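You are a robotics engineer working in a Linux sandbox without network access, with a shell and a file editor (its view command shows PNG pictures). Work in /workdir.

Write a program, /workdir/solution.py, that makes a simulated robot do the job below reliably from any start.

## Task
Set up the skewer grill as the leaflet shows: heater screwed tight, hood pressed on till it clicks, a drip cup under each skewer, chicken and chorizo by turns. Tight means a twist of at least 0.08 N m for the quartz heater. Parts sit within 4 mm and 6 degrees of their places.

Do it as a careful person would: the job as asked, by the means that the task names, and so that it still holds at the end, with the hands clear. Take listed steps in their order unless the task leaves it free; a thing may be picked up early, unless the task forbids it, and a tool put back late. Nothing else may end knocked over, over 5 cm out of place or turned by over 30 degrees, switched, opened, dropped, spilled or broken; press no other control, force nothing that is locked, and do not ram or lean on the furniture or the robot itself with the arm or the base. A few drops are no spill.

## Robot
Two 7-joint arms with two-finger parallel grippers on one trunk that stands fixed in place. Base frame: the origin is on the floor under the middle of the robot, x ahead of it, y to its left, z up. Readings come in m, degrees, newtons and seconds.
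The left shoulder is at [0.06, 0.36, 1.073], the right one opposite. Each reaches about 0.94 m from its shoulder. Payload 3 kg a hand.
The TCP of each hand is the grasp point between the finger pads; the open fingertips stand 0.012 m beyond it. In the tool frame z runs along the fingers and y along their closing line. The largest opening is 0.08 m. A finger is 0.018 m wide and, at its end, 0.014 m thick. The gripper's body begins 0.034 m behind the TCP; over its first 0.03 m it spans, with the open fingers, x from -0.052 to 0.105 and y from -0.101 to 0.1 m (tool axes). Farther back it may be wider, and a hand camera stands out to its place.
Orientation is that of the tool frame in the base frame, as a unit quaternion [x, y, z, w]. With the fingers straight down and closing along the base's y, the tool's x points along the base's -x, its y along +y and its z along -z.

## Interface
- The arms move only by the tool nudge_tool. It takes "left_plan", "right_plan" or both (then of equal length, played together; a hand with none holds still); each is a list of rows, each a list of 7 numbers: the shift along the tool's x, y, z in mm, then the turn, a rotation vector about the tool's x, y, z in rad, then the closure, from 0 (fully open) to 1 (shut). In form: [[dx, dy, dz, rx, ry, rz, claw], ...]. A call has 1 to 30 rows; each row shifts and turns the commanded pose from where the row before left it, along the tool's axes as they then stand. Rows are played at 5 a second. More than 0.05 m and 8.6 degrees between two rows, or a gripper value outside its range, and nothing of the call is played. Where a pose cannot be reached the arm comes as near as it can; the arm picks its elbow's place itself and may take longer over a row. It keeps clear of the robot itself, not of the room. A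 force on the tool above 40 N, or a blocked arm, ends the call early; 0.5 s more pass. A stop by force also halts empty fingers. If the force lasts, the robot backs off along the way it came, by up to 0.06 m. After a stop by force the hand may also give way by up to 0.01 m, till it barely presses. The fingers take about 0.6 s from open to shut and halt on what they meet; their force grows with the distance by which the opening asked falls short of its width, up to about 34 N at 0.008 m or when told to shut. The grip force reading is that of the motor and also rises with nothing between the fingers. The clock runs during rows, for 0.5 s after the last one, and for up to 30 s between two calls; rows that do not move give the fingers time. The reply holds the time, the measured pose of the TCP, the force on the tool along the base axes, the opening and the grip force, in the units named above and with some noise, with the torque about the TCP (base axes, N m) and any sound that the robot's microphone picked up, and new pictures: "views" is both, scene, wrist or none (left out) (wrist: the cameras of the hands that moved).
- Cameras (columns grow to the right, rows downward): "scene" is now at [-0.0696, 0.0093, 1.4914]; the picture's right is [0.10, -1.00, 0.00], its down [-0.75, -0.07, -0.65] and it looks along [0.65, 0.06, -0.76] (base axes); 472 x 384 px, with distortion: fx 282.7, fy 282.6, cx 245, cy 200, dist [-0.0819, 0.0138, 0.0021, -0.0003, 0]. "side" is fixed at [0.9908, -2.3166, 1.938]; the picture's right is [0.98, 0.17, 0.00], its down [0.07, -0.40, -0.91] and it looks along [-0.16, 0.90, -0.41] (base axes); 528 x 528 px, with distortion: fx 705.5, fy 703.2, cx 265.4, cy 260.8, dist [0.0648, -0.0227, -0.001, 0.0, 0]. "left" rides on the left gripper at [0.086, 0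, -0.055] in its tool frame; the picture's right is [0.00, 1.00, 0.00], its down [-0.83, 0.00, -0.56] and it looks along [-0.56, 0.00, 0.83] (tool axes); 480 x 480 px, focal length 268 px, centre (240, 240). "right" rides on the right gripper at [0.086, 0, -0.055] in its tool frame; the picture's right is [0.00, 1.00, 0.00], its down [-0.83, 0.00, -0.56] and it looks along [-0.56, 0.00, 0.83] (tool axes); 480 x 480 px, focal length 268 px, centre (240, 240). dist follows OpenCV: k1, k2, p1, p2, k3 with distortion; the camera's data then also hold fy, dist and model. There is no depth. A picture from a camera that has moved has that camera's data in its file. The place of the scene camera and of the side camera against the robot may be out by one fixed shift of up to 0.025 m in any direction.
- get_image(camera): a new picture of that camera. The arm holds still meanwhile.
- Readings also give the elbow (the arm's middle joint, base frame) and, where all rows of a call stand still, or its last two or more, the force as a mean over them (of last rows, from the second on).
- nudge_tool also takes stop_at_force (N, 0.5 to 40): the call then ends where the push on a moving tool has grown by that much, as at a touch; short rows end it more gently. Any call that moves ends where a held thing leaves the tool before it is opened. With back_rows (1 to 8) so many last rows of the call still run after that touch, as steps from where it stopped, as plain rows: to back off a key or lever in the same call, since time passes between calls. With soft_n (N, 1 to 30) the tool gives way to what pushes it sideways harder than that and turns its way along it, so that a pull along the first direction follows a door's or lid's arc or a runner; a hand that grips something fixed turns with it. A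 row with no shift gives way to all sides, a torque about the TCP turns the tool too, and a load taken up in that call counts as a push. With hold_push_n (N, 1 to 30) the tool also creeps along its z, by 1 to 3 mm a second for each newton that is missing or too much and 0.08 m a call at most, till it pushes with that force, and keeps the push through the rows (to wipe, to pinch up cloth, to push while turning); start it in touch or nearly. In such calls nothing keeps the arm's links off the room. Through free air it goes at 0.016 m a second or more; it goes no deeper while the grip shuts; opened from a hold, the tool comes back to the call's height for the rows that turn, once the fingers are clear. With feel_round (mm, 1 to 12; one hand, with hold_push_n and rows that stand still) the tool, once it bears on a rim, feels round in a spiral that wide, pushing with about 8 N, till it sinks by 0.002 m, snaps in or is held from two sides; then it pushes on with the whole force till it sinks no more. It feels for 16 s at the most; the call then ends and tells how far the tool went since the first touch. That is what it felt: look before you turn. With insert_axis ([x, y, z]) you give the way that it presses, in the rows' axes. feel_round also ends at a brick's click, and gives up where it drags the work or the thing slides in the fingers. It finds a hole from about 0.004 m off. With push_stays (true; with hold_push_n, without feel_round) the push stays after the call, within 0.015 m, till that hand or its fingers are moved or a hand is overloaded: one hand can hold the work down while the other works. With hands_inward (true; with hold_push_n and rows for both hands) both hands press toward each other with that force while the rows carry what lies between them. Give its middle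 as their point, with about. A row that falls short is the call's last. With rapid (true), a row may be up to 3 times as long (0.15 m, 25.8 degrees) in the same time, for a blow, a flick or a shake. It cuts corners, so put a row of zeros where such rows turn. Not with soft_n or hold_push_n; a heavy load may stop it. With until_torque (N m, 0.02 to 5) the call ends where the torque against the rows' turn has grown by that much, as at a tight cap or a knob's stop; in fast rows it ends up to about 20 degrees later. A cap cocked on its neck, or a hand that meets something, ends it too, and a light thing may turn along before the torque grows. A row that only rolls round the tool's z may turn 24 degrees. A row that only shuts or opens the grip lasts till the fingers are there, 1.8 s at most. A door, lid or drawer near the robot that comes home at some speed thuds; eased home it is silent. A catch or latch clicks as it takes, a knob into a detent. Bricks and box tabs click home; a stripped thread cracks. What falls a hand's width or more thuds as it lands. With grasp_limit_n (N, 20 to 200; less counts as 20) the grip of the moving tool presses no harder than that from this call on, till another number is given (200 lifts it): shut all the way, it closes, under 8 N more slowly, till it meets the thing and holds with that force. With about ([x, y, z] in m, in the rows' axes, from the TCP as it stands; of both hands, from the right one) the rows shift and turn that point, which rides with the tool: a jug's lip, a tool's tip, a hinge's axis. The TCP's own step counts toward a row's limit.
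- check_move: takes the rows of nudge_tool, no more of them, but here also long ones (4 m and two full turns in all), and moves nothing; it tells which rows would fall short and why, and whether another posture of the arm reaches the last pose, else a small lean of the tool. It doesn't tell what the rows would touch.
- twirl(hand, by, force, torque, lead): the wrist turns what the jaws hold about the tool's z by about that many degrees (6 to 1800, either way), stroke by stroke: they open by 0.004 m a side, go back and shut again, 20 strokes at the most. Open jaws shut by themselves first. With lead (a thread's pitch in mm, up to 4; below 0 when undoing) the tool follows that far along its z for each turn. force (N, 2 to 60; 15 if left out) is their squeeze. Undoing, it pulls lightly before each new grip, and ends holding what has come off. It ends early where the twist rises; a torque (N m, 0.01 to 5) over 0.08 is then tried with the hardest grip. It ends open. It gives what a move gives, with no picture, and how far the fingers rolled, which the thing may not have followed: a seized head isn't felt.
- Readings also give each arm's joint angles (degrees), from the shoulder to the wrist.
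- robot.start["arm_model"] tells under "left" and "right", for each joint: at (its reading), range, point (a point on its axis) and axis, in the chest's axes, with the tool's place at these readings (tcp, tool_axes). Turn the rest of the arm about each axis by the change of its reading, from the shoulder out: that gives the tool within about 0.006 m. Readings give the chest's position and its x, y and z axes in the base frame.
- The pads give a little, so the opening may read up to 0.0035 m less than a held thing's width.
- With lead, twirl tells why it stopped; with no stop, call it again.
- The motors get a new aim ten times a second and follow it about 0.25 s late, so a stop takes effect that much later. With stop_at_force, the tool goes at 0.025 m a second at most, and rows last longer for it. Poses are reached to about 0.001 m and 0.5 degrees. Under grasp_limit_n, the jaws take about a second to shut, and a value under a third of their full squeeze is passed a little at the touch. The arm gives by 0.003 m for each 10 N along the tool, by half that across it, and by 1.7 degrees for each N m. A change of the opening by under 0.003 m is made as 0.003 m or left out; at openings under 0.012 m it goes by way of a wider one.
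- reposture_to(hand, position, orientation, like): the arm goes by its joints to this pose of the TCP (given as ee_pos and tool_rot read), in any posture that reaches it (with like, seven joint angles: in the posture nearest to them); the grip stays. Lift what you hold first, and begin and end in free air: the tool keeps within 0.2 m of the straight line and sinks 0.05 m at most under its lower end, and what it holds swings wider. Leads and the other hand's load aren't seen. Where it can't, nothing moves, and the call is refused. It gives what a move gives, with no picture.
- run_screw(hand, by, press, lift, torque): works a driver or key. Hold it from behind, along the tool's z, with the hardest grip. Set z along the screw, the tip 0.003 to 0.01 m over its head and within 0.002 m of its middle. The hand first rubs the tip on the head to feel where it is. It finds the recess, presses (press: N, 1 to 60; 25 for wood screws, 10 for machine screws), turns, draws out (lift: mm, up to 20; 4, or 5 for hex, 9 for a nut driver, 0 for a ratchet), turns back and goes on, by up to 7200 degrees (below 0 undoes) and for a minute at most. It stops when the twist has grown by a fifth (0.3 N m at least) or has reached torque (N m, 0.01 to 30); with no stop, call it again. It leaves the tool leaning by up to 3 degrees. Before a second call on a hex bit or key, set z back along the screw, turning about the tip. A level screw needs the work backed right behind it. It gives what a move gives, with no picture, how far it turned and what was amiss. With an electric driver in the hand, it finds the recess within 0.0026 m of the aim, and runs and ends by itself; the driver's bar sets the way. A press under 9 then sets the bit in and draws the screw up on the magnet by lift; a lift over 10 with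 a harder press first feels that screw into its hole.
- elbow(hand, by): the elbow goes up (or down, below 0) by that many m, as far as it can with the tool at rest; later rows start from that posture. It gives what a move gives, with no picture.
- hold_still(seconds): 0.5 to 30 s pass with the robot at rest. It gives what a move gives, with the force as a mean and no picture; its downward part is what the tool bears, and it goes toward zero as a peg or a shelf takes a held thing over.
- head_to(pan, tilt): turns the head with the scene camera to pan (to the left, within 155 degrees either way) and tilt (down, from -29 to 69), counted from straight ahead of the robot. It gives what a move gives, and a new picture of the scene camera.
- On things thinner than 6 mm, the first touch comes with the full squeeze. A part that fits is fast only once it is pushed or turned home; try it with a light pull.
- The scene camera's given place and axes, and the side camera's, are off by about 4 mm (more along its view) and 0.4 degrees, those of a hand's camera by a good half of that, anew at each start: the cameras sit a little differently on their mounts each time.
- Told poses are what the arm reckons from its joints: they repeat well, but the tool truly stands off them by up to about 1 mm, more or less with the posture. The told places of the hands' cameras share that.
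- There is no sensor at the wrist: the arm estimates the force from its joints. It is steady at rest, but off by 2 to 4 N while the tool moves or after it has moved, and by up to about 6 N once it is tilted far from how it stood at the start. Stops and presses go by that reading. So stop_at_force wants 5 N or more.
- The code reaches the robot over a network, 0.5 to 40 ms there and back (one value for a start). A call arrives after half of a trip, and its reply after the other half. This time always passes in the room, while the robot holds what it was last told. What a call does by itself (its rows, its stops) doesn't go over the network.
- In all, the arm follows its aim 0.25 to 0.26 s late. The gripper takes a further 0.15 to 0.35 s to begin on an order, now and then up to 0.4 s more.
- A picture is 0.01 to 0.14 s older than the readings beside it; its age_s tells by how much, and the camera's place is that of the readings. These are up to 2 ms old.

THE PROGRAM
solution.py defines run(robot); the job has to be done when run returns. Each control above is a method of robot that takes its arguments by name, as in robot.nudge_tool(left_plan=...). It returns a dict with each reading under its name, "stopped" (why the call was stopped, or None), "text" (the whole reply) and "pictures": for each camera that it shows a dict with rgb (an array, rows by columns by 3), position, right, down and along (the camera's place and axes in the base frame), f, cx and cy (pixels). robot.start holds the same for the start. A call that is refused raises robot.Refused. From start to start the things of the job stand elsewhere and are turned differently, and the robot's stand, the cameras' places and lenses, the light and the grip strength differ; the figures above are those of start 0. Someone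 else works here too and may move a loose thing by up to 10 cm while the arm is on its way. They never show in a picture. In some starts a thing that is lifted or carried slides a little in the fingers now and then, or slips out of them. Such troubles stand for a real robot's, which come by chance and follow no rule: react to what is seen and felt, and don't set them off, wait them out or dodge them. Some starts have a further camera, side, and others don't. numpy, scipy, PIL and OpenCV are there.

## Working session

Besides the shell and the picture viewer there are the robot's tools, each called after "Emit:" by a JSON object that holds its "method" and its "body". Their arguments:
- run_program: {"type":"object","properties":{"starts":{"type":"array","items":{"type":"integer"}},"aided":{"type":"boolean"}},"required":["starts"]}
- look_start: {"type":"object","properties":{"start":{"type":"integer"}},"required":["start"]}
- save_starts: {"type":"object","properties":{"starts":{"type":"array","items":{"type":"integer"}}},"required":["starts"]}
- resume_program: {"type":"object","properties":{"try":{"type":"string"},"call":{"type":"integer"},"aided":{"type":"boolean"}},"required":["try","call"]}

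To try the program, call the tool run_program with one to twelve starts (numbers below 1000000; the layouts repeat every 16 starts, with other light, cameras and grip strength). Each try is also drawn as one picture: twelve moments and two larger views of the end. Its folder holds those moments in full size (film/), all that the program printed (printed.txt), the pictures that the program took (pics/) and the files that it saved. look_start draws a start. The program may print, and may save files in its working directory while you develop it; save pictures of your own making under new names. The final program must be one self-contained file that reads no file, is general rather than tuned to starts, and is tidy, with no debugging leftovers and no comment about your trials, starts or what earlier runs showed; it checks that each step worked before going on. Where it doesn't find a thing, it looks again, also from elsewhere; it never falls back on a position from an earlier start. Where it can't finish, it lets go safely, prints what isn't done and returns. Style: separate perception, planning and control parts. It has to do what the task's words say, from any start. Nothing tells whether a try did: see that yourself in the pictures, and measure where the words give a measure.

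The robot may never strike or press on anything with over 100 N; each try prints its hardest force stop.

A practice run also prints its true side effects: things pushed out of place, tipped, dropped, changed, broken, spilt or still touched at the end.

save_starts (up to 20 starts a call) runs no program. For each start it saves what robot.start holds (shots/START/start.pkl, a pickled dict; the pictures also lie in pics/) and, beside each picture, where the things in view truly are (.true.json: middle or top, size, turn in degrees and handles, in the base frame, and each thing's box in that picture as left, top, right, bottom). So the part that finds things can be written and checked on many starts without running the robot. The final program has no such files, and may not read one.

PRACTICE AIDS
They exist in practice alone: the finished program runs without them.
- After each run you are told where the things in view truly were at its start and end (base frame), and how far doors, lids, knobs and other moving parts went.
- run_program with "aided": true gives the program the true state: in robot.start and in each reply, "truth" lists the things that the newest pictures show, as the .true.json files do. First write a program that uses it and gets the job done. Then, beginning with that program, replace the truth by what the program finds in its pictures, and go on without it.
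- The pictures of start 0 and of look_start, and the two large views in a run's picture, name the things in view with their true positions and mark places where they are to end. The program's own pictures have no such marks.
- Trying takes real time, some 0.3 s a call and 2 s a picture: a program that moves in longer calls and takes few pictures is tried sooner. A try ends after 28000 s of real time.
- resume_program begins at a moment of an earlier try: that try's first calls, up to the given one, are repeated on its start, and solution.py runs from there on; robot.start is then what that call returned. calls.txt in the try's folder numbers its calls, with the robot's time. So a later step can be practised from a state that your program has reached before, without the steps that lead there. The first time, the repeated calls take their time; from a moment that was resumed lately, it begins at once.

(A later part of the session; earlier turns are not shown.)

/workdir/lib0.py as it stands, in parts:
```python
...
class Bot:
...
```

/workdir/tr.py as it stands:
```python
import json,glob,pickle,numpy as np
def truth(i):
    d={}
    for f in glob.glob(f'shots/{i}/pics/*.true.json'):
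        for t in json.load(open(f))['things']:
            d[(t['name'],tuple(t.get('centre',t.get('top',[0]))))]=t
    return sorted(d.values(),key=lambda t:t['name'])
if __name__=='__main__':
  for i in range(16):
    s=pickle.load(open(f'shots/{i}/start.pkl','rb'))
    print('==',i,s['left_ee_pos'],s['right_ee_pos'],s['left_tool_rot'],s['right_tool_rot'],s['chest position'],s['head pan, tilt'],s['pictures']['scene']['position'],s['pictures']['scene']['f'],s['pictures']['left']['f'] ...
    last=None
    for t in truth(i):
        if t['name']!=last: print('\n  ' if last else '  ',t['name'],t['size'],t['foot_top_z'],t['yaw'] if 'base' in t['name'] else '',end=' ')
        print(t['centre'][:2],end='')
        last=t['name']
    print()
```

Emit:
{"method": "resume_program", "body": {"try": "004_start0", "call": 36, "aided": true}}

```text
start 0: the program ran to its end; ended at 208 s after 99 calls; force stops 0; side effects: none; picture: runs/007_start0/film.png
truly, at the start (base frame, m): red grill base middle [0.712, -0.048, 0.779], turned -83.0 degrees; slotted heater guard middle [0.951, 0.162, 0.81], turned -89.0 degrees; drip cup middle [0.655, 0.143, 0.748], turned -70.0 degrees; chicken skewer middle [0.755, -0.251, 0.84], turned 148.0 degrees; drip cup middle [0.7, 0.23, 0.748], turned -76.0 degrees; chorizo skewer middle [0.824, -0.251, 0.84], turned -59.0 degrees; drip cup middle [0.586, 0.228, 0.748], turned -112.0 degrees; chicken skewer middle [0.754, -0.322, 0.84], turned 27.0 degrees; drip cup middle [0.798, 0.141, 0.748], turned -105.0 degrees; chorizo skewer middle [0.826, -0.319, 0.84], turned -163.0 degrees; drip cup middle [0.82, 0.231, 0.748], turned -89.0 degrees; chicken skewer middle [0.755, -0.39, 0.84], turned -23.0 degrees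; drip cup middle [0.685, 0.309, 0.748], turned -84.0 degrees; chorizo skewer middle [0.823, -0.389, 0.84], turned -103.0 degrees; quartz heater middle [0.914, 0.103, 0.804], turned -94.0 degrees; guard hood middle [0.882, 0.36, 0.76], turned -51.0 degrees
truly, at the end (base frame, m): red grill base middle [0.713, -0.047, 0.779], turned -83.0 degrees; slotted heater guard middle [0.951, 0.162, 0.81], turned -89.0 degrees; drip cup middle [0.655, 0.143, 0.748], turned -70.0 degrees; chicken skewer middle [0.755, -0.251, 0.84], turned 148.0 degrees; drip cup middle [0.7, 0.23, 0.748], turned -76.0 degrees; chorizo skewer middle [0.824, -0.251, 0.84], turned -59.0 degrees; drip cup middle [0.586, 0.228, 0.748], turned -112.0 degrees; chicken skewer middle [0.754, -0.322, 0.84], turned 27.0 degrees; drip cup middle [0.798, 0.141, 0.748], turned -105.0 degrees; chorizo skewer middle [0.826, -0.319, 0.84], turned -163.0 degrees; drip cup middle [0.82, 0.231, 0.748], turned -89.0 degrees; chicken skewer middle [0.755, -0.39, 0.84], turned -23.0 degrees; drip cup middle [0.685, 0.309, 0.748], turned -84.0 degrees; chorizo skewer middle [0.823, -0.389, 0.84], turned -103.0 degrees; quartz heater middle [0.713, -0.047, 0.848], turned 68.0 degrees; guard hood middle [0.882, 0.36, 0.76], turned -51.0 degrees

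-20 -71.2 -0.14 None None [(-83.0, [0.712, -0.048, 0.779]), (96.0, [0.712, -0.048, 0.848])]
-15 -66.6 -0.025 None None [(-83.0, [0.712, -0.048, 0.779]), (91.0, [0.712, -0.048, 0.848])]
-10 -62.2 -0.095 None None [(-83.0, [0.712, -0.048, 0.779]), (87.0, [0.712, -0.048, 0.848])]
-6 -58.5 0.002 None None [(-83.0, [0.712, -0.048, 0.779]), (82.0, [0.712, -0.048, 0.848])]
-3 -55.7 -0.093 None None [(-83.0, [0.712, -0.048, 0.779]), (79.0, [0.712, -0.048, 0.848])]
0 -52.8 0.15 None None [(-83.0, [0.712, -0.048, 0.779]), (76.0, [0.712, -0.048, 0.848])]
3 -50.3 -0.005 None None [(-83.0, [0.712, -0.048, 0.779]), (74.0, [0.712, -0.048, 0.848])]
6 -47.2 0.138 None None [(-83.0, [0.712, -0.048, 0.779]), (70.0, [0.712, -0.048, 0.848])]
9 -44.9 0.18 None None [(-83.0, [0.712, -0.048, 0.779]), (68.0, [0.712, -0.048, 0.848])]
12 -42.6 0.54 None None [(-83.0, [0.712, -0.048, 0.779]), (68.0, [0.712, -0.048, 0.848])]
15 -40.0 0.572 None None [(-83.0, [0.712, -0.048, 0.779]), (68.0, [0.712, -0.048, 0.848])]
grip right 201.1 [0.7116, -0.0476, 0.9022] err [0.  0.  0.1] [-0.  -0.  -1.3] F [0.1, -0.1, -0.8] T [-0.03, 0.24, 0.02] w 0.0558 0.0 [11.6, 43.1, 18.5, 82.0, -15.2, 57.7, -38.8] None {}
go [ 0.7116 -0.0476  0.9621] right 201.9 [0.7114, -0.047, 0.9625] err [-0.2  0.6  0.4] [-0.  -0.  -1.3] F [0.3, -0.9, 0.2] T [0.1, 0.28, -0.14] w 0.0558 0.0 [11.3, 38.9, 19.5, 79.9, -13.8, 63.9, -39.6] None {}
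go [ 0.58 -0.12  0.96] right 203.9 [0.579, -0.117, 0.9612] err [-1.   3.   1.2] [ 0.   0.  -1.4] F [0.6, 0.5, -0.7] T [0.05, 0.22, -0.04] w 0.0 23.4 [10.0, 12.2, 15.5, 120.5, -4.4, 47.7, -0.5] None {}
go [ 0.59  -0.118  0.768] right 205.4 [0.5882, -0.116, 0.7692] err [-1.8  2.   1.2] [-0.2  0.3 -1.3] F [0.3, 0.3, 0.3] T [0.02, 0.03, -0.11] w 0.0 23.4 [14.0, 35.9, 10.0, 118.0, -12.9, 27.4, 4.9] None {}
[(-83.0, [0.712, -0.048, 0.779]), (68.0, [0.712, -0.048, 0.848])]
go [ 0.615 -0.104  0.768] right 207.5 [0.5946, -0.1124, 0.7684] err [-20.4  -8.4   0.4] [-0.3 -0.2 -1.5] F [-0.6, -0.3, 0.3] T [0.0, 0.06, -0.13] w 0.0 23.8 [14.6, 36.7, 9.6, 116.5, -13.1, 27.8, 5.4] stopped in row 8 (right hand): the force on the tool changed by as much as was asked; the commanded pose now lies on the row's line, as far along as the tool got {}
[(-83.0, [0.713, -0.047, 0.779]), (68.0, [0.713, -0.047, 0.848])]
go [ 0.58 -0.12  0.8 ] right 208.3 [0.5801, -0.1194, 0.8005] err [0.1 0.6 0.5] [ 0.1  0.4 -0. ] F [0.9, -0.2, 0.4] T [0.08, 0.11, -0.09] w 0.0 23.9 [13.1, 30.7, 11.0, 121.1, -11.7, 29.4, 4.4] None {}
```

```bash
cd /workdir; R=$(ls -d runs/* | tail -1); head -7 $R/printed.txt | cut -c1-200
cat lib0.py > solution.py; cat >> solution.py <<'E'
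def run(robot):
    b=Bot(robot);h='right'
    def yaw(): return [(t['yaw'],t['centre']) for t in robot.get_image(camera=h)['truth'] if 'quartz' in t['name'] or 'base' in t['name']]
    for tq in (0.03,0.05,0.08,0.12,0.16,0.2,0.25,0.3):
        robot.nudge_tool(right_plan=[[0,0,0,0,0,0,1]]+[[0,0,0,0,0,np.radians(-8),1]]*8)
        r=robot.twirl(hand=h,by=200,force=20,torque=tq,lead=4)
        print(tq,r['time_s'],r['right_joint angles'][6],r['fingers rolled'],r['strokes'],r.get('heard'),r['stopped'],yaw())
E
```

```text
grip right 119.9 [0.7115, -0.0476, 0.9021] err [ 0.  -0.1  0. ] [0. 0. 0.] F [0.5, 0.3, 0.8] T [0.01, 0.27, -0.03] w 0.0275 33.8 [9.6, 43.9, 21.4, 81.5, -17.8, 58.6, -52.2] None {}
-10 -61.4 -0.075 None None [(-83.0, [0.712, -0.048, 0.779]), (86.0, [0.712, -0.048, 0.848])]
-20 -70.9 -0.07 None None [(-83.0, [0.712, -0.048, 0.779]), (96.0, [0.712, -0.048, 0.848])]
-40 -89.4 -0.095 None None [(-83.0, [0.712, -0.048, 0.779]), (116.0, [0.712, -0.048, 0.849])]
-30 -80.2 -0.21 None None [(-83.0, [0.712, -0.048, 0.779]), (106.0, [0.712, -0.048, 0.849])]
-20 -71.2 -0.14 None None [(-83.0, [0.712, -0.048, 0.779]), (96.0, [0.712, -0.048, 0.848])]
-15 -66.6 -0.025 None None [(-83.0, [0.712, -0.048, 0.779]), (91.0, [0.712, -0.048, 0.848])]
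```

Emit:
{"method": "resume_program", "body": {"try": "004_start0", "call": 36, "aided": true}}

```text
start 0: the program ran to its end; ended at 256 s after 24 calls; force stops 0; side effects: none; picture: runs/008_start0/film.png
truly, at the start (base frame, m): red grill base middle [0.712, -0.048, 0.779], turned -83.0 degrees; slotted heater guard middle [0.951, 0.162, 0.81], turned -89.0 degrees; drip cup middle [0.655, 0.143, 0.748], turned -70.0 degrees; chicken skewer middle [0.755, -0.251, 0.84], turned 148.0 degrees; drip cup middle [0.7, 0.23, 0.748], turned -76.0 degrees; chorizo skewer middle [0.824, -0.251, 0.84], turned -59.0 degrees; drip cup middle [0.586, 0.228, 0.748], turned -112.0 degrees; chicken skewer middle [0.754, -0.322, 0.84], turned 27.0 degrees; drip cup middle [0.798, 0.141, 0.748], turned -105.0 degrees; chorizo skewer middle [0.826, -0.319, 0.84], turned -163.0 degrees; drip cup middle [0.82, 0.231, 0.748], turned -89.0 degrees; chicken skewer middle [0.755, -0.39, 0.84], turned -23.0 degrees; drip cup middle [0.685, 0.309, 0.748], turned -84.0 degrees; chorizo skewer middle [0.823, -0.389, 0.84], turned -103.0 degrees; quartz heater middle [0.914, 0.103, 0.804], turned -94.0 degrees; guard hood middle [0.882, 0.36, 0.76], turned -51.0 degrees
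truly, at the end (base frame, m): red grill base middle [0.712, -0.048, 0.779], turned -83.0 degrees; slotted heater guard middle [0.951, 0.162, 0.81], turned -89.0 degrees; drip cup middle [0.655, 0.143, 0.748], turned -70.0 degrees; chicken skewer middle [0.755, -0.251, 0.84], turned 148.0 degrees; drip cup middle [0.7, 0.23, 0.748], turned -76.0 degrees; chorizo skewer middle [0.824, -0.251, 0.84], turned -59.0 degrees; drip cup middle [0.586, 0.228, 0.748], turned -112.0 degrees; chicken skewer middle [0.754, -0.322, 0.84], turned 27.0 degrees; drip cup middle [0.798, 0.141, 0.748], turned -105.0 degrees; chorizo skewer middle [0.826, -0.319, 0.84], turned -163.0 degrees; drip cup middle [0.82, 0.231, 0.748], turned -89.0 degrees; chicken skewer middle [0.755, -0.39, 0.84], turned -23.0 degrees; drip cup middle [0.685, 0.309, 0.748], turned -84.0 degrees; chorizo skewer middle [0.823, -0.389, 0.84], turned -103.0 degrees; quartz heater middle [0.712, -0.048, 0.848], turned 68.0 degrees; guard hood middle [0.882, 0.36, 0.76], turned -51.0 degrees
0.03 133.2 -104.2 9.0 2 None the twist at the wrist rose to the torque asked for [(-83.0, [0.712, -0.048, 0.779]), (131.0, [0.712, -0.048, 0.849])]
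0.05 152.5 -120.8 101.0 3 None the twist at the wrist rose to the torque asked for [(-83.0, [0.712, -0.048, 0.779]), (89.0, [0.712, -0.048, 0.848])]
0.08 169.3 -116.5 64.0 3 None the twist at the wrist rose to the torque asked for [(-83.0, [0.712, -0.048, 0.779]), (82.0, [0.712, -0.048, 0.848])]
0.12 186.1 -106.0 64.0 3 None the twist at the wrist rose to the torque asked for [(-83.0, [0.712, -0.048, 0.779]), (73.0, [0.712, -0.048, 0.848])]
0.16 203.6 -90.0 64.0 3 None the twist at the wrist rose to the torque asked for [(-83.0, [0.712, -0.048, 0.779]), (69.0, [0.712, -0.048, 0.848])]
0.2 220.9 -75.4 64.0 3 None the twist at the wrist rose to the torque asked for [(-83.0, [0.712, -0.048, 0.779]), (68.0, [0.712, -0.048, 0.848])]
0.25 238.3 -54.8 64.0 3 None the twist at the wrist rose to the torque asked for [(-83.0, [0.712, -0.048, 0.779]), (69.0, [0.712, -0.048, 0.848])]
0.3 255.8 -25.5 71.0 3 None the twist at the wrist rose to the torque asked for [(-83.0, [0.712, -0.048, 0.779]), (68.0, [0.712, -0.048, 0.848])]
```

```bash
cd /workdir; mkdir -p src; cat > src/a_model.py <<'E'
"""Sets up the skewer grill: heater, guard, hood, six drip cups, chicken, chorizo.

Parts of this file: geometry and part models, perception, planning, control, and the job.
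Lengths are in metres and angles in degrees unless a name or a comment says otherwise.
"""
from dataclasses import dataclass, field, replace
from functools import lru_cache
from itertools import product

import cv2
import numpy as np
from scipy import ndimage
from scipy.spatial.transform import Rotation

# ======================================================================================
# Geometry and part models
# ======================================================================================

MM = 0.001
UP = np.array([0.0, 0.0, 1.0])
FINGERS_DOWN = np.diag([-1.0, 1.0, -1.0])
SIDES = {"left": 1.0, "right": -1.0}
SHOULDER = {side: np.array([0.06, 0.36 * sign, 1.073]) for side, sign in SIDES.items()}
CAMERA_PLACE = np.array([0.086, 0.0, -0.055])
CAMERA_ALONG = np.array([-0.5625, 0.0, 0.8268])


def norm(v):
    return np.linalg.norm(v, axis=-1)


def unit(v):
    return v / np.maximum(norm(v), 1e-12)[..., None]


def heading(azimuth):
    return np.array([np.cos(np.radians(azimuth)), np.sin(np.radians(azimuth)), 0.0])


def azimuth_of(v):
    return np.degrees(np.arctan2(v[1], v[0]))


def wrap(angle, middle=0.0, period=360.0):
    return (angle - middle + period / 2) % period - period / 2 + middle


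def angle_between(a, b):
    return np.degrees(np.arctan2(norm(np.cross(a, b)), a @ b))


def turn(axis, angle):
    return Rotation.from_rotvec(np.radians(angle) * np.asarray(axis, float)).as_matrix()


def align(a, b):
    """The shortest rotation that takes the direction a to b."""
    axis = np.cross(a, b)
    return turn(unit(axis) if norm(axis) > 1e-9 else [1, 0, 0], angle_between(a, b))


def tool_axes(azimuth, tilt):
    """Fingers down, camera looking toward the azimuth, fingertips swung that way by the tilt."""
    return turn(UP, azimuth) @ turn([0, 1, 0], -tilt) @ FINGERS_DOWN


@dataclass(frozen=True, eq=False)
class Pose:
    """A place p and the axes R (columns) of a frame."""
    p: np.ndarray
    R: np.ndarray = field(default_factory=lambda: np.eye(3))

    @property
    def z(self):
        return self.R[:, 2]

    def __matmul__(self, other):
        return Pose(self.p + self.R @ other.p, self.R @ other.R)

    def inverse(self):
        return Pose(-self.p @ self.R, self.R.T)

    def outward(self, points):
        return points @ self.R.T + self.p

    def inward(self, points):
        return (points - self.p) @ self.R

    def shifted(self, shift):
        return Pose(self.p + shift, self.R)

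    def raised(self, height):
        return self.shifted(height * UP)

    def backed(self, distance):
        return self.shifted(-distance * self.z)


@dataclass(frozen=True, eq=False)
class Kind:
    """A kind of part, round about its z axis, with its origin at its foot. Sizes in mm."""
    name: str
    hull: tuple              # cylinders (x, y, radius, bottom, top) that enclose it
    grip_height: float = 0   # where on its axis it is taken
    grip_width: float = 0
    tilts: tuple = ()        # tilts of the tool against its axis, the favourite first
    seat: float = 0          # height of its foot over the foot of the base when it is put on
    entry: float = 0         # length of the straight way down to that seat


PLATE_TOP, SPINDLE_TOP, SPINDLE_RING = 44.0, 78.0, 76.0
SPINDLES = [SPINDLE_RING * heading(60 * i) for i in range(6)]
SKEWER_HULL = ((0, 0, 2, 0, 38), (0, 0, 17, 38, 130), (0, 0, 7, 130, 172))
SKEWER_TILTS = (15, 20, 10, 25, 5, 30, 35, 40, 45, 50, 55)

BASE = Kind("base", ((0, 0, 114, 0, PLATE_TOP), (0, 0, 20, PLATE_TOP, 57),
                     *((x, y, 7, PLATE_TOP, SPINDLE_TOP) for x, y, _ in SPINDLES)))
HEATER = Kind("heater", ((0, 0, 14, 0, 128),), 117, 28, (30, 35, 40, 45, 20, 50, 55, 10), 54, 10)
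GUARD = Kind("guard", ((0, 0, 23.5, 0, 140), (0, 0, 28, 0, 3)), 128, 46.5, (35, 40, 45, 50, 55, 25, 15), 44, 140)
HOOD = Kind("hood", ((0, 0, 27, 0, 14), (0, 0, 11, 14, 40)), 35, 21, (20, 15, 25, 10, 30, 35, 0), 176, 18)
CUP = Kind("cup", ((0, 0, 26.5, 0, 16),), 17.5, 52, (15, 20, 10, 25, 30, 35, 5, -10, -15, -20, -25, -30, -35), 44, 41)
CHICKEN = Kind("chicken", SKEWER_HULL, 157, 14, SKEWER_TILTS, 48, 38)
CHORIZO = Kind("chorizo", SKEWER_HULL, 157, 14, SKEWER_TILTS, 48, 38)
RACK_SOCKET = Kind("rack socket", ((0, 0, 8, 0, 45), (0, 0, 45, 0, 12)))


@dataclass(eq=False)
class Thing:
    kind: Kind
    pose: Pose

    def point(self, height):
        """The point of its axis at this height (mm) over its foot."""
        return self.pose.p + height * MM * self.pose.z

    @property
    def middle(self):
        return self.point(max(c[4] for c in self.kind.hull) / 2)

    @property
    def lean(self):
        return angle_between(self.pose.z, UP)


@dataclass(frozen=True)
class Slot:
    """A place on the grill: in its middle, or on one of the six spindles."""
    kind: Kind
    spindle: int = -1

    def __str__(self):
        return self.kind.name + (f" on spindle {self.spindle + 1}" if self.spindle >= 0 else "")


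class World:
    """What is believed about the table."""

    def __init__(self):
        self.base = None
        self.loose = []      # parts that are not on the grill yet
        self.fixtures = []   # the rack and the leaflet
        self.filled = set()  # slots that hold their parts

    @property
    def table(self):
        return self.base.pose.p[2]

    def seat(self, slot):
        """The part of a slot as it stands once it is put on."""
        place = SPINDLES[slot.spindle] if slot.spindle >= 0 else np.zeros(3)
        return Thing(slot.kind, Pose(self.base.pose.outward((place + slot.kind.seat * UP) * MM)))

    def things(self, without=None):
        everything = [self.base, *self.loose, *self.fixtures, *map(self.seat, self.filled)]
        return [thing for thing in everything if thing is not without]
E
cat > src/c_plan.py <<'E'


# ======================================================================================
# Planning
# ======================================================================================

UPPER_ARM, FOREARM, WRIST_BACK, WRIST_ASIDE = 0.3266, 0.3928, 0.207, 0.088
APPROACH = 0.07          # length of the last, straight way to a grip
FINGER_GAP = 6 * MM      # room on each side of a part when the fingers come and go
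LEAST_CLEARANCE = 5 * MM
GOOD_CLEARANCE = 22 * MM


def arm_posture(side, pose):
    """Stretch from shoulder to wrist, wrist bend, forearm twist and wrist roll, elbow up."""
    to_flange = pose.p - WRIST_BACK * pose.z - SHOULDER[side]
    ahead = unit(to_flange * [1, 1, 0])
    across = np.cross(UP, ahead)
    guide = unit(ahead - 0.3 * UP)
    aside = unit(guide - (guide @ pose.z) * pose.z)
    to_wrist = to_flange - WRIST_ASIDE * aside
    stretch = norm(to_wrist)
    cosine = (stretch ** 2 + FOREARM ** 2 - UPPER_ARM ** 2) / (2 * stretch * FOREARM)
    dip = np.arccos(min(cosine, 1.0)) - np.arcsin(to_wrist[2] / stretch) + np.radians(12.1)
    forearm = np.cos(dip) * ahead - np.sin(dip) * UP
    bend = np.degrees(np.arctan2(forearm @ aside, forearm @ pose.z))
    twist = np.degrees(np.arcsin(np.clip(across @ pose.z, -1, 1)))
    roll = wrap(SIDES[side] * azimuth_of([-aside @ pose.R[:, 0], -aside @ pose.R[:, 1]]), -45)
    return SHOULDER[side] + to_wrist, forearm, stretch, bend, twist, roll


def strain(side, pose):
    """How awkward a tool pose is for the arm; infinite where it cannot be taken."""
    _, _, stretch, bend, twist, roll = arm_posture(side, pose)
    if not (0.3 < stretch < 0.7175 and bend > -27 and abs(twist) < 50 and -190 < roll < 100):
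        return np.inf
    return ((max(stretch - 0.685, 0) / 0.02) ** 2 + (twist / 35) ** 2 + (roll / 150) ** 2
            + (max(abs(roll + 45) - 120, 0) / 20) ** 2)


def box_points(x, y, z, spacing):
    """Points on the faces of a box, given in mm."""
    axes = [np.linspace(a, b, int(np.ceil(abs(b - a) / spacing)) + 1) for a, b in (x, y, z)]
    grid = np.array(list(product(*axes)))
    on_face = np.isin(grid[:, 0], x) | np.isin(grid[:, 1], y) | np.isin(grid[:, 2], z)
    return grid[on_face] * MM


def ring_points(radius, heights, count):
    return np.array([radius * heading(360 * i / count) + h * UP for h in heights for i in range(count)]) * MM


@lru_cache(maxsize=None)
def hand_points(opening):
    """Points on the gripper in the tool frame: those of the fingertips, and all others."""
    half = opening / 2 / MM
    tips = [box_points((-9, 9), (s * half, s * (half + 14.5)), (-7, 12), 10) for s in (-1, 1)]
    rest = [box_points((-10, 10), (s * (half + 15), s * (half + 27)), (-36, -20), 12) for s in (-1, 1)]
    rest += [box_points((-20, 20), (-102, 102), (-125, -34), 21),
             box_points((-53, -29), (-18, 18), (-80, -44), 18),
             box_points((76, 99), (-13, 13), (-80, -50), 16),
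             box_points((99, 112), (-13, 13), (-75, -62), 26),
             box_points((35, 75), (-5, 5), (-92, -76), 20),
             ring_points(45, range(-110, -200, -25), 14),
             box_points((25, 68), (25, 68), (-145, -115), 22)]
    return np.vstack(tips), np.vstack(rest)


@lru_cache(maxsize=None)
def part_points(kind):
    return np.vstack([ring_points(radius, np.linspace(bottom, top, int((top - bottom) / 15) + 2), 10)
                      for _, _, radius, bottom, top in kind.hull])


class Obstacles:
    """The table top and the hulls of some things."""

    def __init__(self, world, without=None):
        rows = [(*thing.pose.outward(np.array([x, y, (bottom + top) / 2]) * MM), *thing.pose.z,
                 radius * MM, (top - bottom) / 2 * MM)
                for thing in world.things(without) for x, y, radius, bottom, top in thing.kind.hull]
        rows = np.array(rows)
        self.middle, self.axis, self.radius, self.half = rows[:, :3], rows[:, 3:6], rows[:, 6], rows[:, 7]
        self.table = world.table

    def distance(self, points, table=True):
        """The least distance of these points from any obstacle."""
        along = points @ self.axis.T - np.sum(self.middle * self.axis, axis=1)
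        square = np.sum(points ** 2, axis=1)[:, None] - 2 * points @ self.middle.T + np.sum(self.middle ** 2, axis=1)
        out = np.sqrt(np.maximum(square - along ** 2, 0)) - self.radius
        over = np.abs(along) - self.half
        least = np.where((out > 0) & (over > 0), np.sqrt(out ** 2 + over ** 2), np.maximum(out, over)).min()
        return min(least, points[:, 2].min() - self.table) if table else least

    def clearance(self, side, pose, opening, load=None):
        """Room round the hand, wrist and load. Fingertips work close to things and need less."""
        tips, rest = hand_points(round(opening, 3))
        if load is not None:
            rest = np.vstack([rest, load.pose.outward(part_points(load.kind))])
        wrist, forearm, *_ = arm_posture(side, pose)
        across = unit(np.cross(UP, forearm))
        links = np.array([wrist - back * forearm + out * across
                          for back in (0, 0.06, 0.12) for out in (-0.06, 0, 0.06)])
        return min(self.distance(pose.outward(rest)), 3 * self.distance(pose.outward(tips) + 4 * MM * UP),
                   self.distance(links) - 0.055)


@dataclass(frozen=True)
class Grip:
    """How the tool stands to a part: turned about its axis, tilted, and short of the axis."""
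    azimuth: float
    tilt: float
    short: float = 0.0

    def tool_pose(self, thing, table):
        upright = align(UP, thing.pose.z)
        pose = Pose(thing.point(thing.kind.grip_height) - self.short * upright @ heading(self.azimuth),
                    upright @ tool_axes(self.azimuth, self.tilt))
        lowest = pose.outward(hand_points(open_width(thing.kind))[0])[:, 2].min()
        return pose.raised(max(table + 2.5 * MM - lowest, 0.0))


@dataclass(frozen=True)
class Transfer:
    """One hand takes a part with one grip and sets it down with another turn of the same grip."""
    cost: float
    side: str
    thing: Thing
    take: Grip
    put: Grip
    early: float = 0.0   # height over its seat at which the part is let go


def open_width(kind):
    return round(kind.grip_width * MM + 2 * FINGER_GAP, 3)


def way_cost(side, poses, opening, obstacles):
    """The cost of a few tool poses that a hand has to pass through."""
    cost = 0.0
    for pose in poses:
        cost = max(cost, strain(side, pose))
        if cost == np.inf:
            return cost
    room = GOOD_CLEARANCE
    for pose in poses:
        room = min(room, obstacles.clearance(side, pose, opening))
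        if room < LEAST_CLEARANCE:
            return np.inf
    return cost + ((GOOD_CLEARANCE - room) / (7 * MM)) ** 2


def best_grip(side, thing, tilt, short, obstacles, rise):
    """The cheapest grip of this tilt on a part that is to rise, or come down, by so much."""
    best = (np.inf, None)
    for azimuth in range(0, 360, 8):
        grip = Grip(azimuth, tilt, short)
        pose = grip.tool_pose(thing, obstacles.table)
        way = [pose, pose.raised(rise / 2), pose.raised(rise), pose.backed(APPROACH)]
        if strain(side, pose) < best[0]:
            cost = way_cost(side, way, open_width(thing.kind), obstacles)
            if cost < best[0]:
                best = (cost, grip)
    return best


def best_put(side, seat, tilt, short, obstacles):
    """Cost, grip and height of release. A cup on its spindle may slide down the last bit."""
    best = (np.inf, None, 0.0)
    for early in (0.0, 0.008, 0.016) if seat.kind is CUP else (0.0,):
        if best[0] > 100 * early:
            rise = max(seat.kind.entry * MM, 0.1 if seat.kind is CUP else 0.04) - early
            cost, grip = best_grip(side, Thing(seat.kind, seat.pose.raised(early)), tilt, short, obstacles, rise)
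            if cost + 100 * early < best[0]:
                best = (cost + 100 * early, grip, early)
    return best


def plan_transfer(world, slot, things):
    """The best way to bring one of these parts to the slot in one go, or None."""
    best = None
    seat, at_seat = world.seat(slot), Obstacles(world)
    around = {thing: Obstacles(world, without=thing) for thing in things}
    for short, (rank, tilt), side in product((0.0, 4 * MM, 8 * MM), enumerate(slot.kind.tilts), SIDES):
        cost = 0.1 * rank + (short / (3 * MM)) ** 2
        short = np.copysign(short, tilt)
        if best and cost >= best.cost:
            continue
        put_cost, put, early = best_put(side, seat, tilt, short, at_seat)
        for thing in things:
            if put is None or (best and cost + put_cost >= best.cost):
                break
            take_cost, take = best_grip(side, thing, tilt, short, around[thing], 0.06)
            if take and (best is None or cost + put_cost + take_cost < best.cost):
                best = Transfer(cost + put_cost + take_cost, side, thing, take, put, early)
    return best


def split_turn(side, pose):
    """A tool's orientation as a turn about the vertical, as the wrist counts it, and a swing."""
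    swing = align(-UP, pose.z)
    middle = azimuth_of(pose.p - SHOULDER[side]) + SIDES[side] * arm_posture(side, pose)[-1]
    azimuth = wrap(azimuth_of(-(swing.T @ pose.R)[:, 0]), middle)
    return azimuth, Rotation.from_matrix(swing).as_rotvec() @ turn(UP, azimuth)


def sweep(side, start, end, bulge=0.0):
    """Poses from start to end in small steps, on a line that bulges by a vector in its middle."""
    (azimuth0, swing0), (azimuth1, swing1) = split_turn(side, start), split_turn(side, end)
    angle = abs(azimuth1 - azimuth0) + np.degrees(norm(swing1 - swing0))
    count = int(max((norm(end.p - start.p) + 3 * np.linalg.norm(bulge)) / 0.03, angle / 7)) + 1
    return [Pose(start.p + t * (end.p - start.p) + 4 * t * (1 - t) * bulge,
                 turn(UP, azimuth0 + t * (azimuth1 - azimuth0))
                 @ Rotation.from_rotvec(swing0 + t * (swing1 - swing0)).as_matrix() @ FINGERS_DOWN)
            for t in np.arange(1, count + 1) / count]


def plan_route(side, start, end, opening, obstacles, load=None):
    """Legs (up, across, down) of a short way with room all along; None if there is no way."""
    def room(poses, needed):
        least = np.inf
        for pose in poses:
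            if strain(side, pose) == np.inf and min(norm(pose.p - start.p), norm(pose.p - end.p)) > 1e-6:
                return -np.inf
            least = min(least, obstacles.clearance(side, pose, opening, load))
            if least < needed:
                break
        return least

    at_ends = [obstacles.clearance(side, pose, opening, load) for pose in (start, end)]
    bulges = [np.zeros(3)] + [size * heading(a) for size in (0.06, 0.12, 0.2) for a in range(0, 360, 45)]
    options = sorted(product(np.arange(0, 0.31, 0.025), bulges), key=lambda o: o[0] + 1.5 * norm(o[1]))
    for wanted in (GOOD_CLEARANCE, 12 * MM, LEAST_CLEARANCE):
        for rise, bulge in options:
            height = max(start.p[2], end.p[2]) + rise
            top0, top1 = start.raised(height - start.p[2]), end.raised(height - end.p[2])
            legs = [sweep(side, start, top0), sweep(side, top0, top1, bulge), sweep(side, top1, end)]
            needs = [min(at_ends[0] - MM, LEAST_CLEARANCE), wanted, min(at_ends[1] - MM, LEAST_CLEARANCE)]
            if all(room(legs[i], needs[i]) >= needs[i] for i in (1, 0, 2)):
                return legs
    return None
E
cat > tplan.py <<'E'
import sys,time
exec(open('src/a_model.py').read()+open('src/c_plan.py').read())
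from tr import truth
K={'red grill base':BASE,'quartz heater':HEATER,'slotted heater guard':GUARD,'guard hood':HOOD,'drip cup':CUP,'chicken skewer':CHICKEN,'chorizo skewer':CHORIZO}
for i in map(int,sys.argv[1:]):
    w=World()
    for t in truth(i):
        th=Thing(K[t['name']],Pose(np.r_[t['centre'][:2],t['foot_top_z'][0]],turn(UP,t['yaw'])))
        if th.kind is BASE:w.base=th
        else:w.loose.append(th)
        if 'skewer' in t['name']: w.fixtures.append(Thing(RACK_SOCKET,Pose(np.r_[t['centre'][:2],0.74])))
    slots=[Slot(HEATER),Slot(GUARD),Slot(HOOD)]+[Slot(CUP,j) for j in (1,2,0,3,5,4)]+[Slot(CHICKEN,j) for j in (2,4,0)]+[Slot(CHORIZO,j) for j in (3,1,5)]
    print('==',i,w.base.pose.p)
    for s in slots:
        t0=time.time();p=plan_transfer(w,s,[t for t in w.loose if t.kind is s.kind])
        if p is None: print(s,'NONE',time.time()-t0);w.filled.add(s);continue
        a=p.take.tool_pose(p.thing,0.74);b=p.put.tool_pose(w.seat(s),0.74).raised(p.early);o=Obstacles(w,p.thing)
        load=Thing(s.kind,a.inverse()@p.thing.pose);t1=time.time()
        r=plan_route(p.side,a.raised(0.05),b.raised(s.kind.entry*MM-p.early),s.kind.grip_width*MM,o,load)
        if p.cost>2 or not r or len(sys.argv)==2:print(f'{str(s):22} {p.cost:5.1f} {p.side:5} tilt {p.take.tilt} short {p.take.short} early {p.early} az {p.take.azimuth} {p.put.azimuth}',np.round(arm_posture(p.side,a)[2:],3),np.round(arm_posture(p.side,b)[2:],3),[round(o.clearance(p.side,x,open_width(s.kind))*1000) for x in (a,b)],r and round(r[1][0].p[2],3),f'{t1-t0:.1f}s {time.time()-t1:.1f}s')
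        w.loose.remove(p.thing);w.filled.add(s)
E
sed -i '1a import numpy as np;np.set_printoptions(suppress=True,precision=3)' tplan.py
export OMP_NUM_THREADS=1; python3 tplan.py 8; python3 tplan.py 0 1 2 4 7 11 14 15
```

```text
== 8 [ 0.737 -0.072  0.74 ]
heater                   0.4 left  tilt 35 short 0.0 early 0.0 az 320 328 [  0.69   27.523 -15.226 -39.464] [ 0.614 10.545  0.365  0.983] [22, 82] 0.971 0.5s 0.0s
guard                    0.2 left  tilt 35 short 0.0 early 0.0 az 352 328 [ 0.638 10.238  0.543  1.462] [ 0.614 10.629  0.365  0.983] [97, 19] 1.077 0.3s 0.0s
hood                     0.0 left  tilt 20 short 0.0 early 0.0 az 0 328 [ 0.612 16.69  -0.75  -2.619] [ 0.651 38.824  0.203  0.711] [32, 44] 0.994 0.1s 0.0s
cup on spindle 2         5.6 right tilt 15 short 0.0 early 0.016 az 40 112 [ 0.625 23.251 -0.638  2.776] [   0.712   68.871   14.902 -100.636] [23, 15] 0.968 2.8s 0.5s
cup on spindle 3         4.2 left  tilt 25 short 0.0 early 0.008 az 344 280 [ 0.524 -3.966  0.256  0.777] [  0.699  47.389 -20.913 -67.004] [20, 12] 0.942 3.8s 0.1s
cup on spindle 1 NONE 5.484997749328613
cup on spindle 4         1.3 left  tilt 20 short 0.0 early 0.0 az 0 288 [0.523 2.512 0.336 1.173] [  0.625  30.839 -14.639 -54.321] [21, 16] 0.893 3.1s 0.0s
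cup on spindle 6         1.8 left  tilt 25 short 0.0 early 0.0 az 352 24 [ 0.602  7.219 -1.841 -5.588] [ 0.668 44.52  23.033 76.881] [20, 16] 1.018 3.5s 0.4s
cup on spindle 5         1.3 left  tilt 25 short 0.0 early 0.008 az 344 336 [ 0.605  7.772 -2.091 -6.347] [ 0.574  9.231  4.744 14.403] [20, 21] 0.893 3.7s 0.0s
chicken on spindle 3     0.0 right tilt 15 short 0.0 early 0.0 az 8 16 [  0.558  29.878   2.917 -12.743] [ 0.672 48.415 -2.403 10.481] [21, 23] 1.108 0.2s 0.1s
chicken on spindle 5     0.0 right tilt 15 short 0.0 early 0.0 az 8 24 [ 0.557 29.409  1.363 -5.932] [ 0.545 31.719 -0.935  4.068] [23, 43] 1.008 0.1s 0.1s
chicken on spindle 1     0.0 right tilt 15 short 0.0 early 0.0 az 8 16 [ 0.565 30.196 -0.256  1.113] [ 0.587 35.993 -0.321  1.398] [47, 23] 1.008 0.0s 0.0s
chorizo on spindle 4     0.1 right tilt 15 short 0.0 early 0.0 az 8 8 [  0.626  38.008   2.815 -12.295] [ 0.622 41.761 -5.62  24.862] [23, 22] 1.158 0.2s 0.2s
chorizo on spindle 2     0.1 right tilt 15 short 0.0 early 0.0 az 16 16 [  0.63   38.815   3.564 -15.604] [ 0.657 45.47  -0.934  4.066] [23, 20] 1.108 0.1s 0.1s
chorizo on spindle 6     0.0 right tilt 15 short 0.0 early 0.0 az 0 24 [ 0.634 39.002 -2.25   9.81 ] [ 0.528 30.143  0.838 -3.645] [31, 23] 1.008 0.1s 0.1s
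== 0 [ 0.712 -0.048  0.74 ]
guard                    2.6 left  tilt 50 short 0.0 early 0.0 az 344 328 [  0.712   9.372  -3.216 -10.098] [  0.562 -16.439   0.036   0.113] [66, 17] 1.077 0.9s 0.0s
cup on spindle 2         3.4 right tilt 20 short 0.0 early 0.016 az 48 104 [ 0.653 22.078 -0.07   0.243] [  0.684  58.     19.986 -93.884] [21, 15] 1.018 3.6s 0.3s
cup on spindle 3         3.1 left  tilt 20 short 0.0 early 0.008 az 336 272 [ 0.503  0.08  -1.524 -5.327] [  0.686  49.166 -18.161 -72.672] [21, 13] 0.942 4.3s 0.1s
cup on spindle 1         6.4 right tilt 30 short 0.0 early 0.0 az 40 80 [ 0.714 26.92  -1.516  4.233] [  0.581  31.069  27.657 -79.509] [11, 16] 1.018 5.6s 0.3s
== 1 [ 0.672 -0.056  0.74 ]
cup on spindle 2         3.4 right tilt 20 short 0.0 early 0.0 az 328 144 [  0.683  48.879 -19.49   83.913] [   0.675   67.959   15.713 -130.509] [17, 16] 1.018 4.9s 0.3s
cup on spindle 3         3.6 left  tilt 10 short 0.0 early 0.008 az 0 248 [ 0.647 33.119  0.11   0.682] [  0.698  59.669  -9.96  -87.957] [24, 13] 0.942 5.1s 0.2s
cup on spindle 1         3.0 right tilt 25 short 0.0 early 0.0 az 40 64 [ 0.709 30.637 -1.618  4.91 ] [  0.507  13.172  18.59  -58.172] [20, 16] 1.018 6.2s 0.3s
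== 2 [ 0.734 -0.049  0.74 ]
cup on spindle 2         6.2 right tilt 15 short 0.0 early 0.016 az 56 112 [  0.689  36.409   2.742 -11.972] [  0.717  71.72   14.949 -98.922] [23, 14] None 3.1s 10.6s
cup on spindle 3         3.3 left  tilt 25 short 0.0 early 0.008 az 0 280 [  0.43  -16.079   1.727   5.243] [  0.685  44.595 -21.291 -68.587] [20, 13] 0.942 4.4s 0.2s
cup on spindle 1         3.3 right tilt 20 short 0.0 early 0.008 az 336 48 [  0.68   44.727 -18.54   75.316] [  0.593  22.005  10.448 -37.375] [21, 13] 1.018 5.5s 0.3s
cup on spindle 6         2.2 left  tilt 25 short 0.0 early 0.0 az 328 24 [  0.608  12.182 -10.214 -31.087] [ 0.653 41.297 22.834 75.814] [20, 15] 1.018 4.7s 0.3s
== 4 [ 0.701 -0.031  0.74 ]
cup on spindle 2         2.9 right tilt 15 short 0.0 early 0.008 az 56 96 [  0.682  34.661   2.357 -10.28 ] [  0.664  49.725  14.65  -82.572] [22, 13] 1.018 4.4s 0.3s
cup on spindle 3         3.5 left  tilt 25 short 0.0 early 0.008 az 0 264 [ 0.511 -5.644  0.344  1.043] [  0.685  52.2   -24.143 -84.024] [20, 13] 0.942 5.4s 0.2s
cup on spindle 1         2.2 right tilt 20 short 0.0 early 0.0 az 336 80 [  0.67   43.359 -18.788  77.215] [  0.571  29.396  17.846 -70.653] [19, 16] 1.018 5.4s 0.3s
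== 7 [ 0.717 -0.061  0.74 ]
guard                    4.5 left  tilt 55 short 0.004 early 0.0 az 352 328 [0.715 4.689 1.826 6.777] [  0.568 -22.61    0.686   2.554] [57, 20] 1.077 0.9s 0.0s
cup on spindle 2         5.4 right tilt 15 short 0.0 early 0.0 az 48 136 [  0.701  40.238   2.923 -12.77 ] [   0.686   65.463   12.852 -123.621] [12, 13] 1.018 4.0s 0.2s
cup on spindle 3 NONE 4.864469289779663
cup on spindle 1         2.6 left  tilt 15 short 0.0 early 0.0 az 0 16 [ 0.595 18.653  0.067  0.292] [ 0.687 48.192 12.569 62.099] [23, 11] 1.018 5.3s 0.5s
== 11 [ 0.678 -0.068  0.74 ]
cup on spindle 2         4.5 right tilt 20 short 0.0 early 0.0 az 48 136 [ 0.7   33.326  0.343 -1.198] [   0.688   68.539   17.287 -123.167] [21, 11] 0.992 4.8s 0.3s
cup on spindle 3         2.9 left  tilt 15 short 0.0 early 0.008 az 352 272 [ 0.674 32.387 -0.141 -0.615] [  0.666  45.632 -13.238 -67.172] [23, 13] 0.942 5.1s 0.2s
cup on spindle 1         7.5 right tilt 25 short 0.0 early 0.0 az 32 88 [ 0.68  21.687 -2.514  7.631] [  0.562  33.131  24.246 -84.861] [5, 16] 1.018 7.4s 0.2s
== 14 [ 0.697 -0.065  0.74 ]
cup on spindle 2         4.3 right tilt 20 short 0.0 early 0.016 az 48 112 [ 0.696 32.136  1.193 -4.169] [   0.682   60.415   19.885 -101.446] [21, 14] 0.968 4.2s 0.2s
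cup on spindle 3         2.9 left  tilt 15 short 0.0 early 0.0 az 0 280 [ 0.661 29.8    0.345  1.499] [  0.669  43.696 -12.238 -59.802] [23, 11] 0.942 4.7s 0.2s
cup on spindle 1         5.8 right tilt 25 short 0.0 early 0.008 az 320 80 [  0.706  58.007 -24.84   91.591] [  0.577  31.775  23.082 -77.146] [19, 17] 1.018 4.9s 0.2s
cup on spindle 6         2.3 left  tilt 25 short 0.0 early 0.0 az 352 32 [0.556 0.417 1.241 3.767] [ 0.652 46.408 24.406 86.289] [20, 16] 1.018 4.3s 0.3s
== 15 [ 0.731 -0.068  0.74 ]
cup on spindle 2         6.7 right tilt 10 short 0.0 early 0.016 az 32 120 [ 0.622 29.07  -1.837 11.394] [   0.715   71.031    9.772 -104.908] [22, 14] None 2.9s 10.4s
cup on spindle 3         2.9 left  tilt 20 short 0.0 early 0.016 az 352 280 [ 0.624 17.001  0.528  1.845] [  0.689  47.433 -16.661 -63.95 ] [21, 16] 0.942 3.8s 0.1s
cup on spindle 1         4.0 right tilt 15 short 0.0 early 0.008 az 48 64 [ 0.702 40.03   0.87  -3.788] [  0.611  33.287  11.377 -54.302] [23, 12] 1.018 3.7s 0.3s
cup on spindle 6         2.3 left  tilt 25 short 0.0 early 0.0 az 328 32 [  0.542   0.06   -6.2   -18.827] [ 0.68  50.987 24.231 84.736] [20, 16] 0.893 4.3s 0.2s
```

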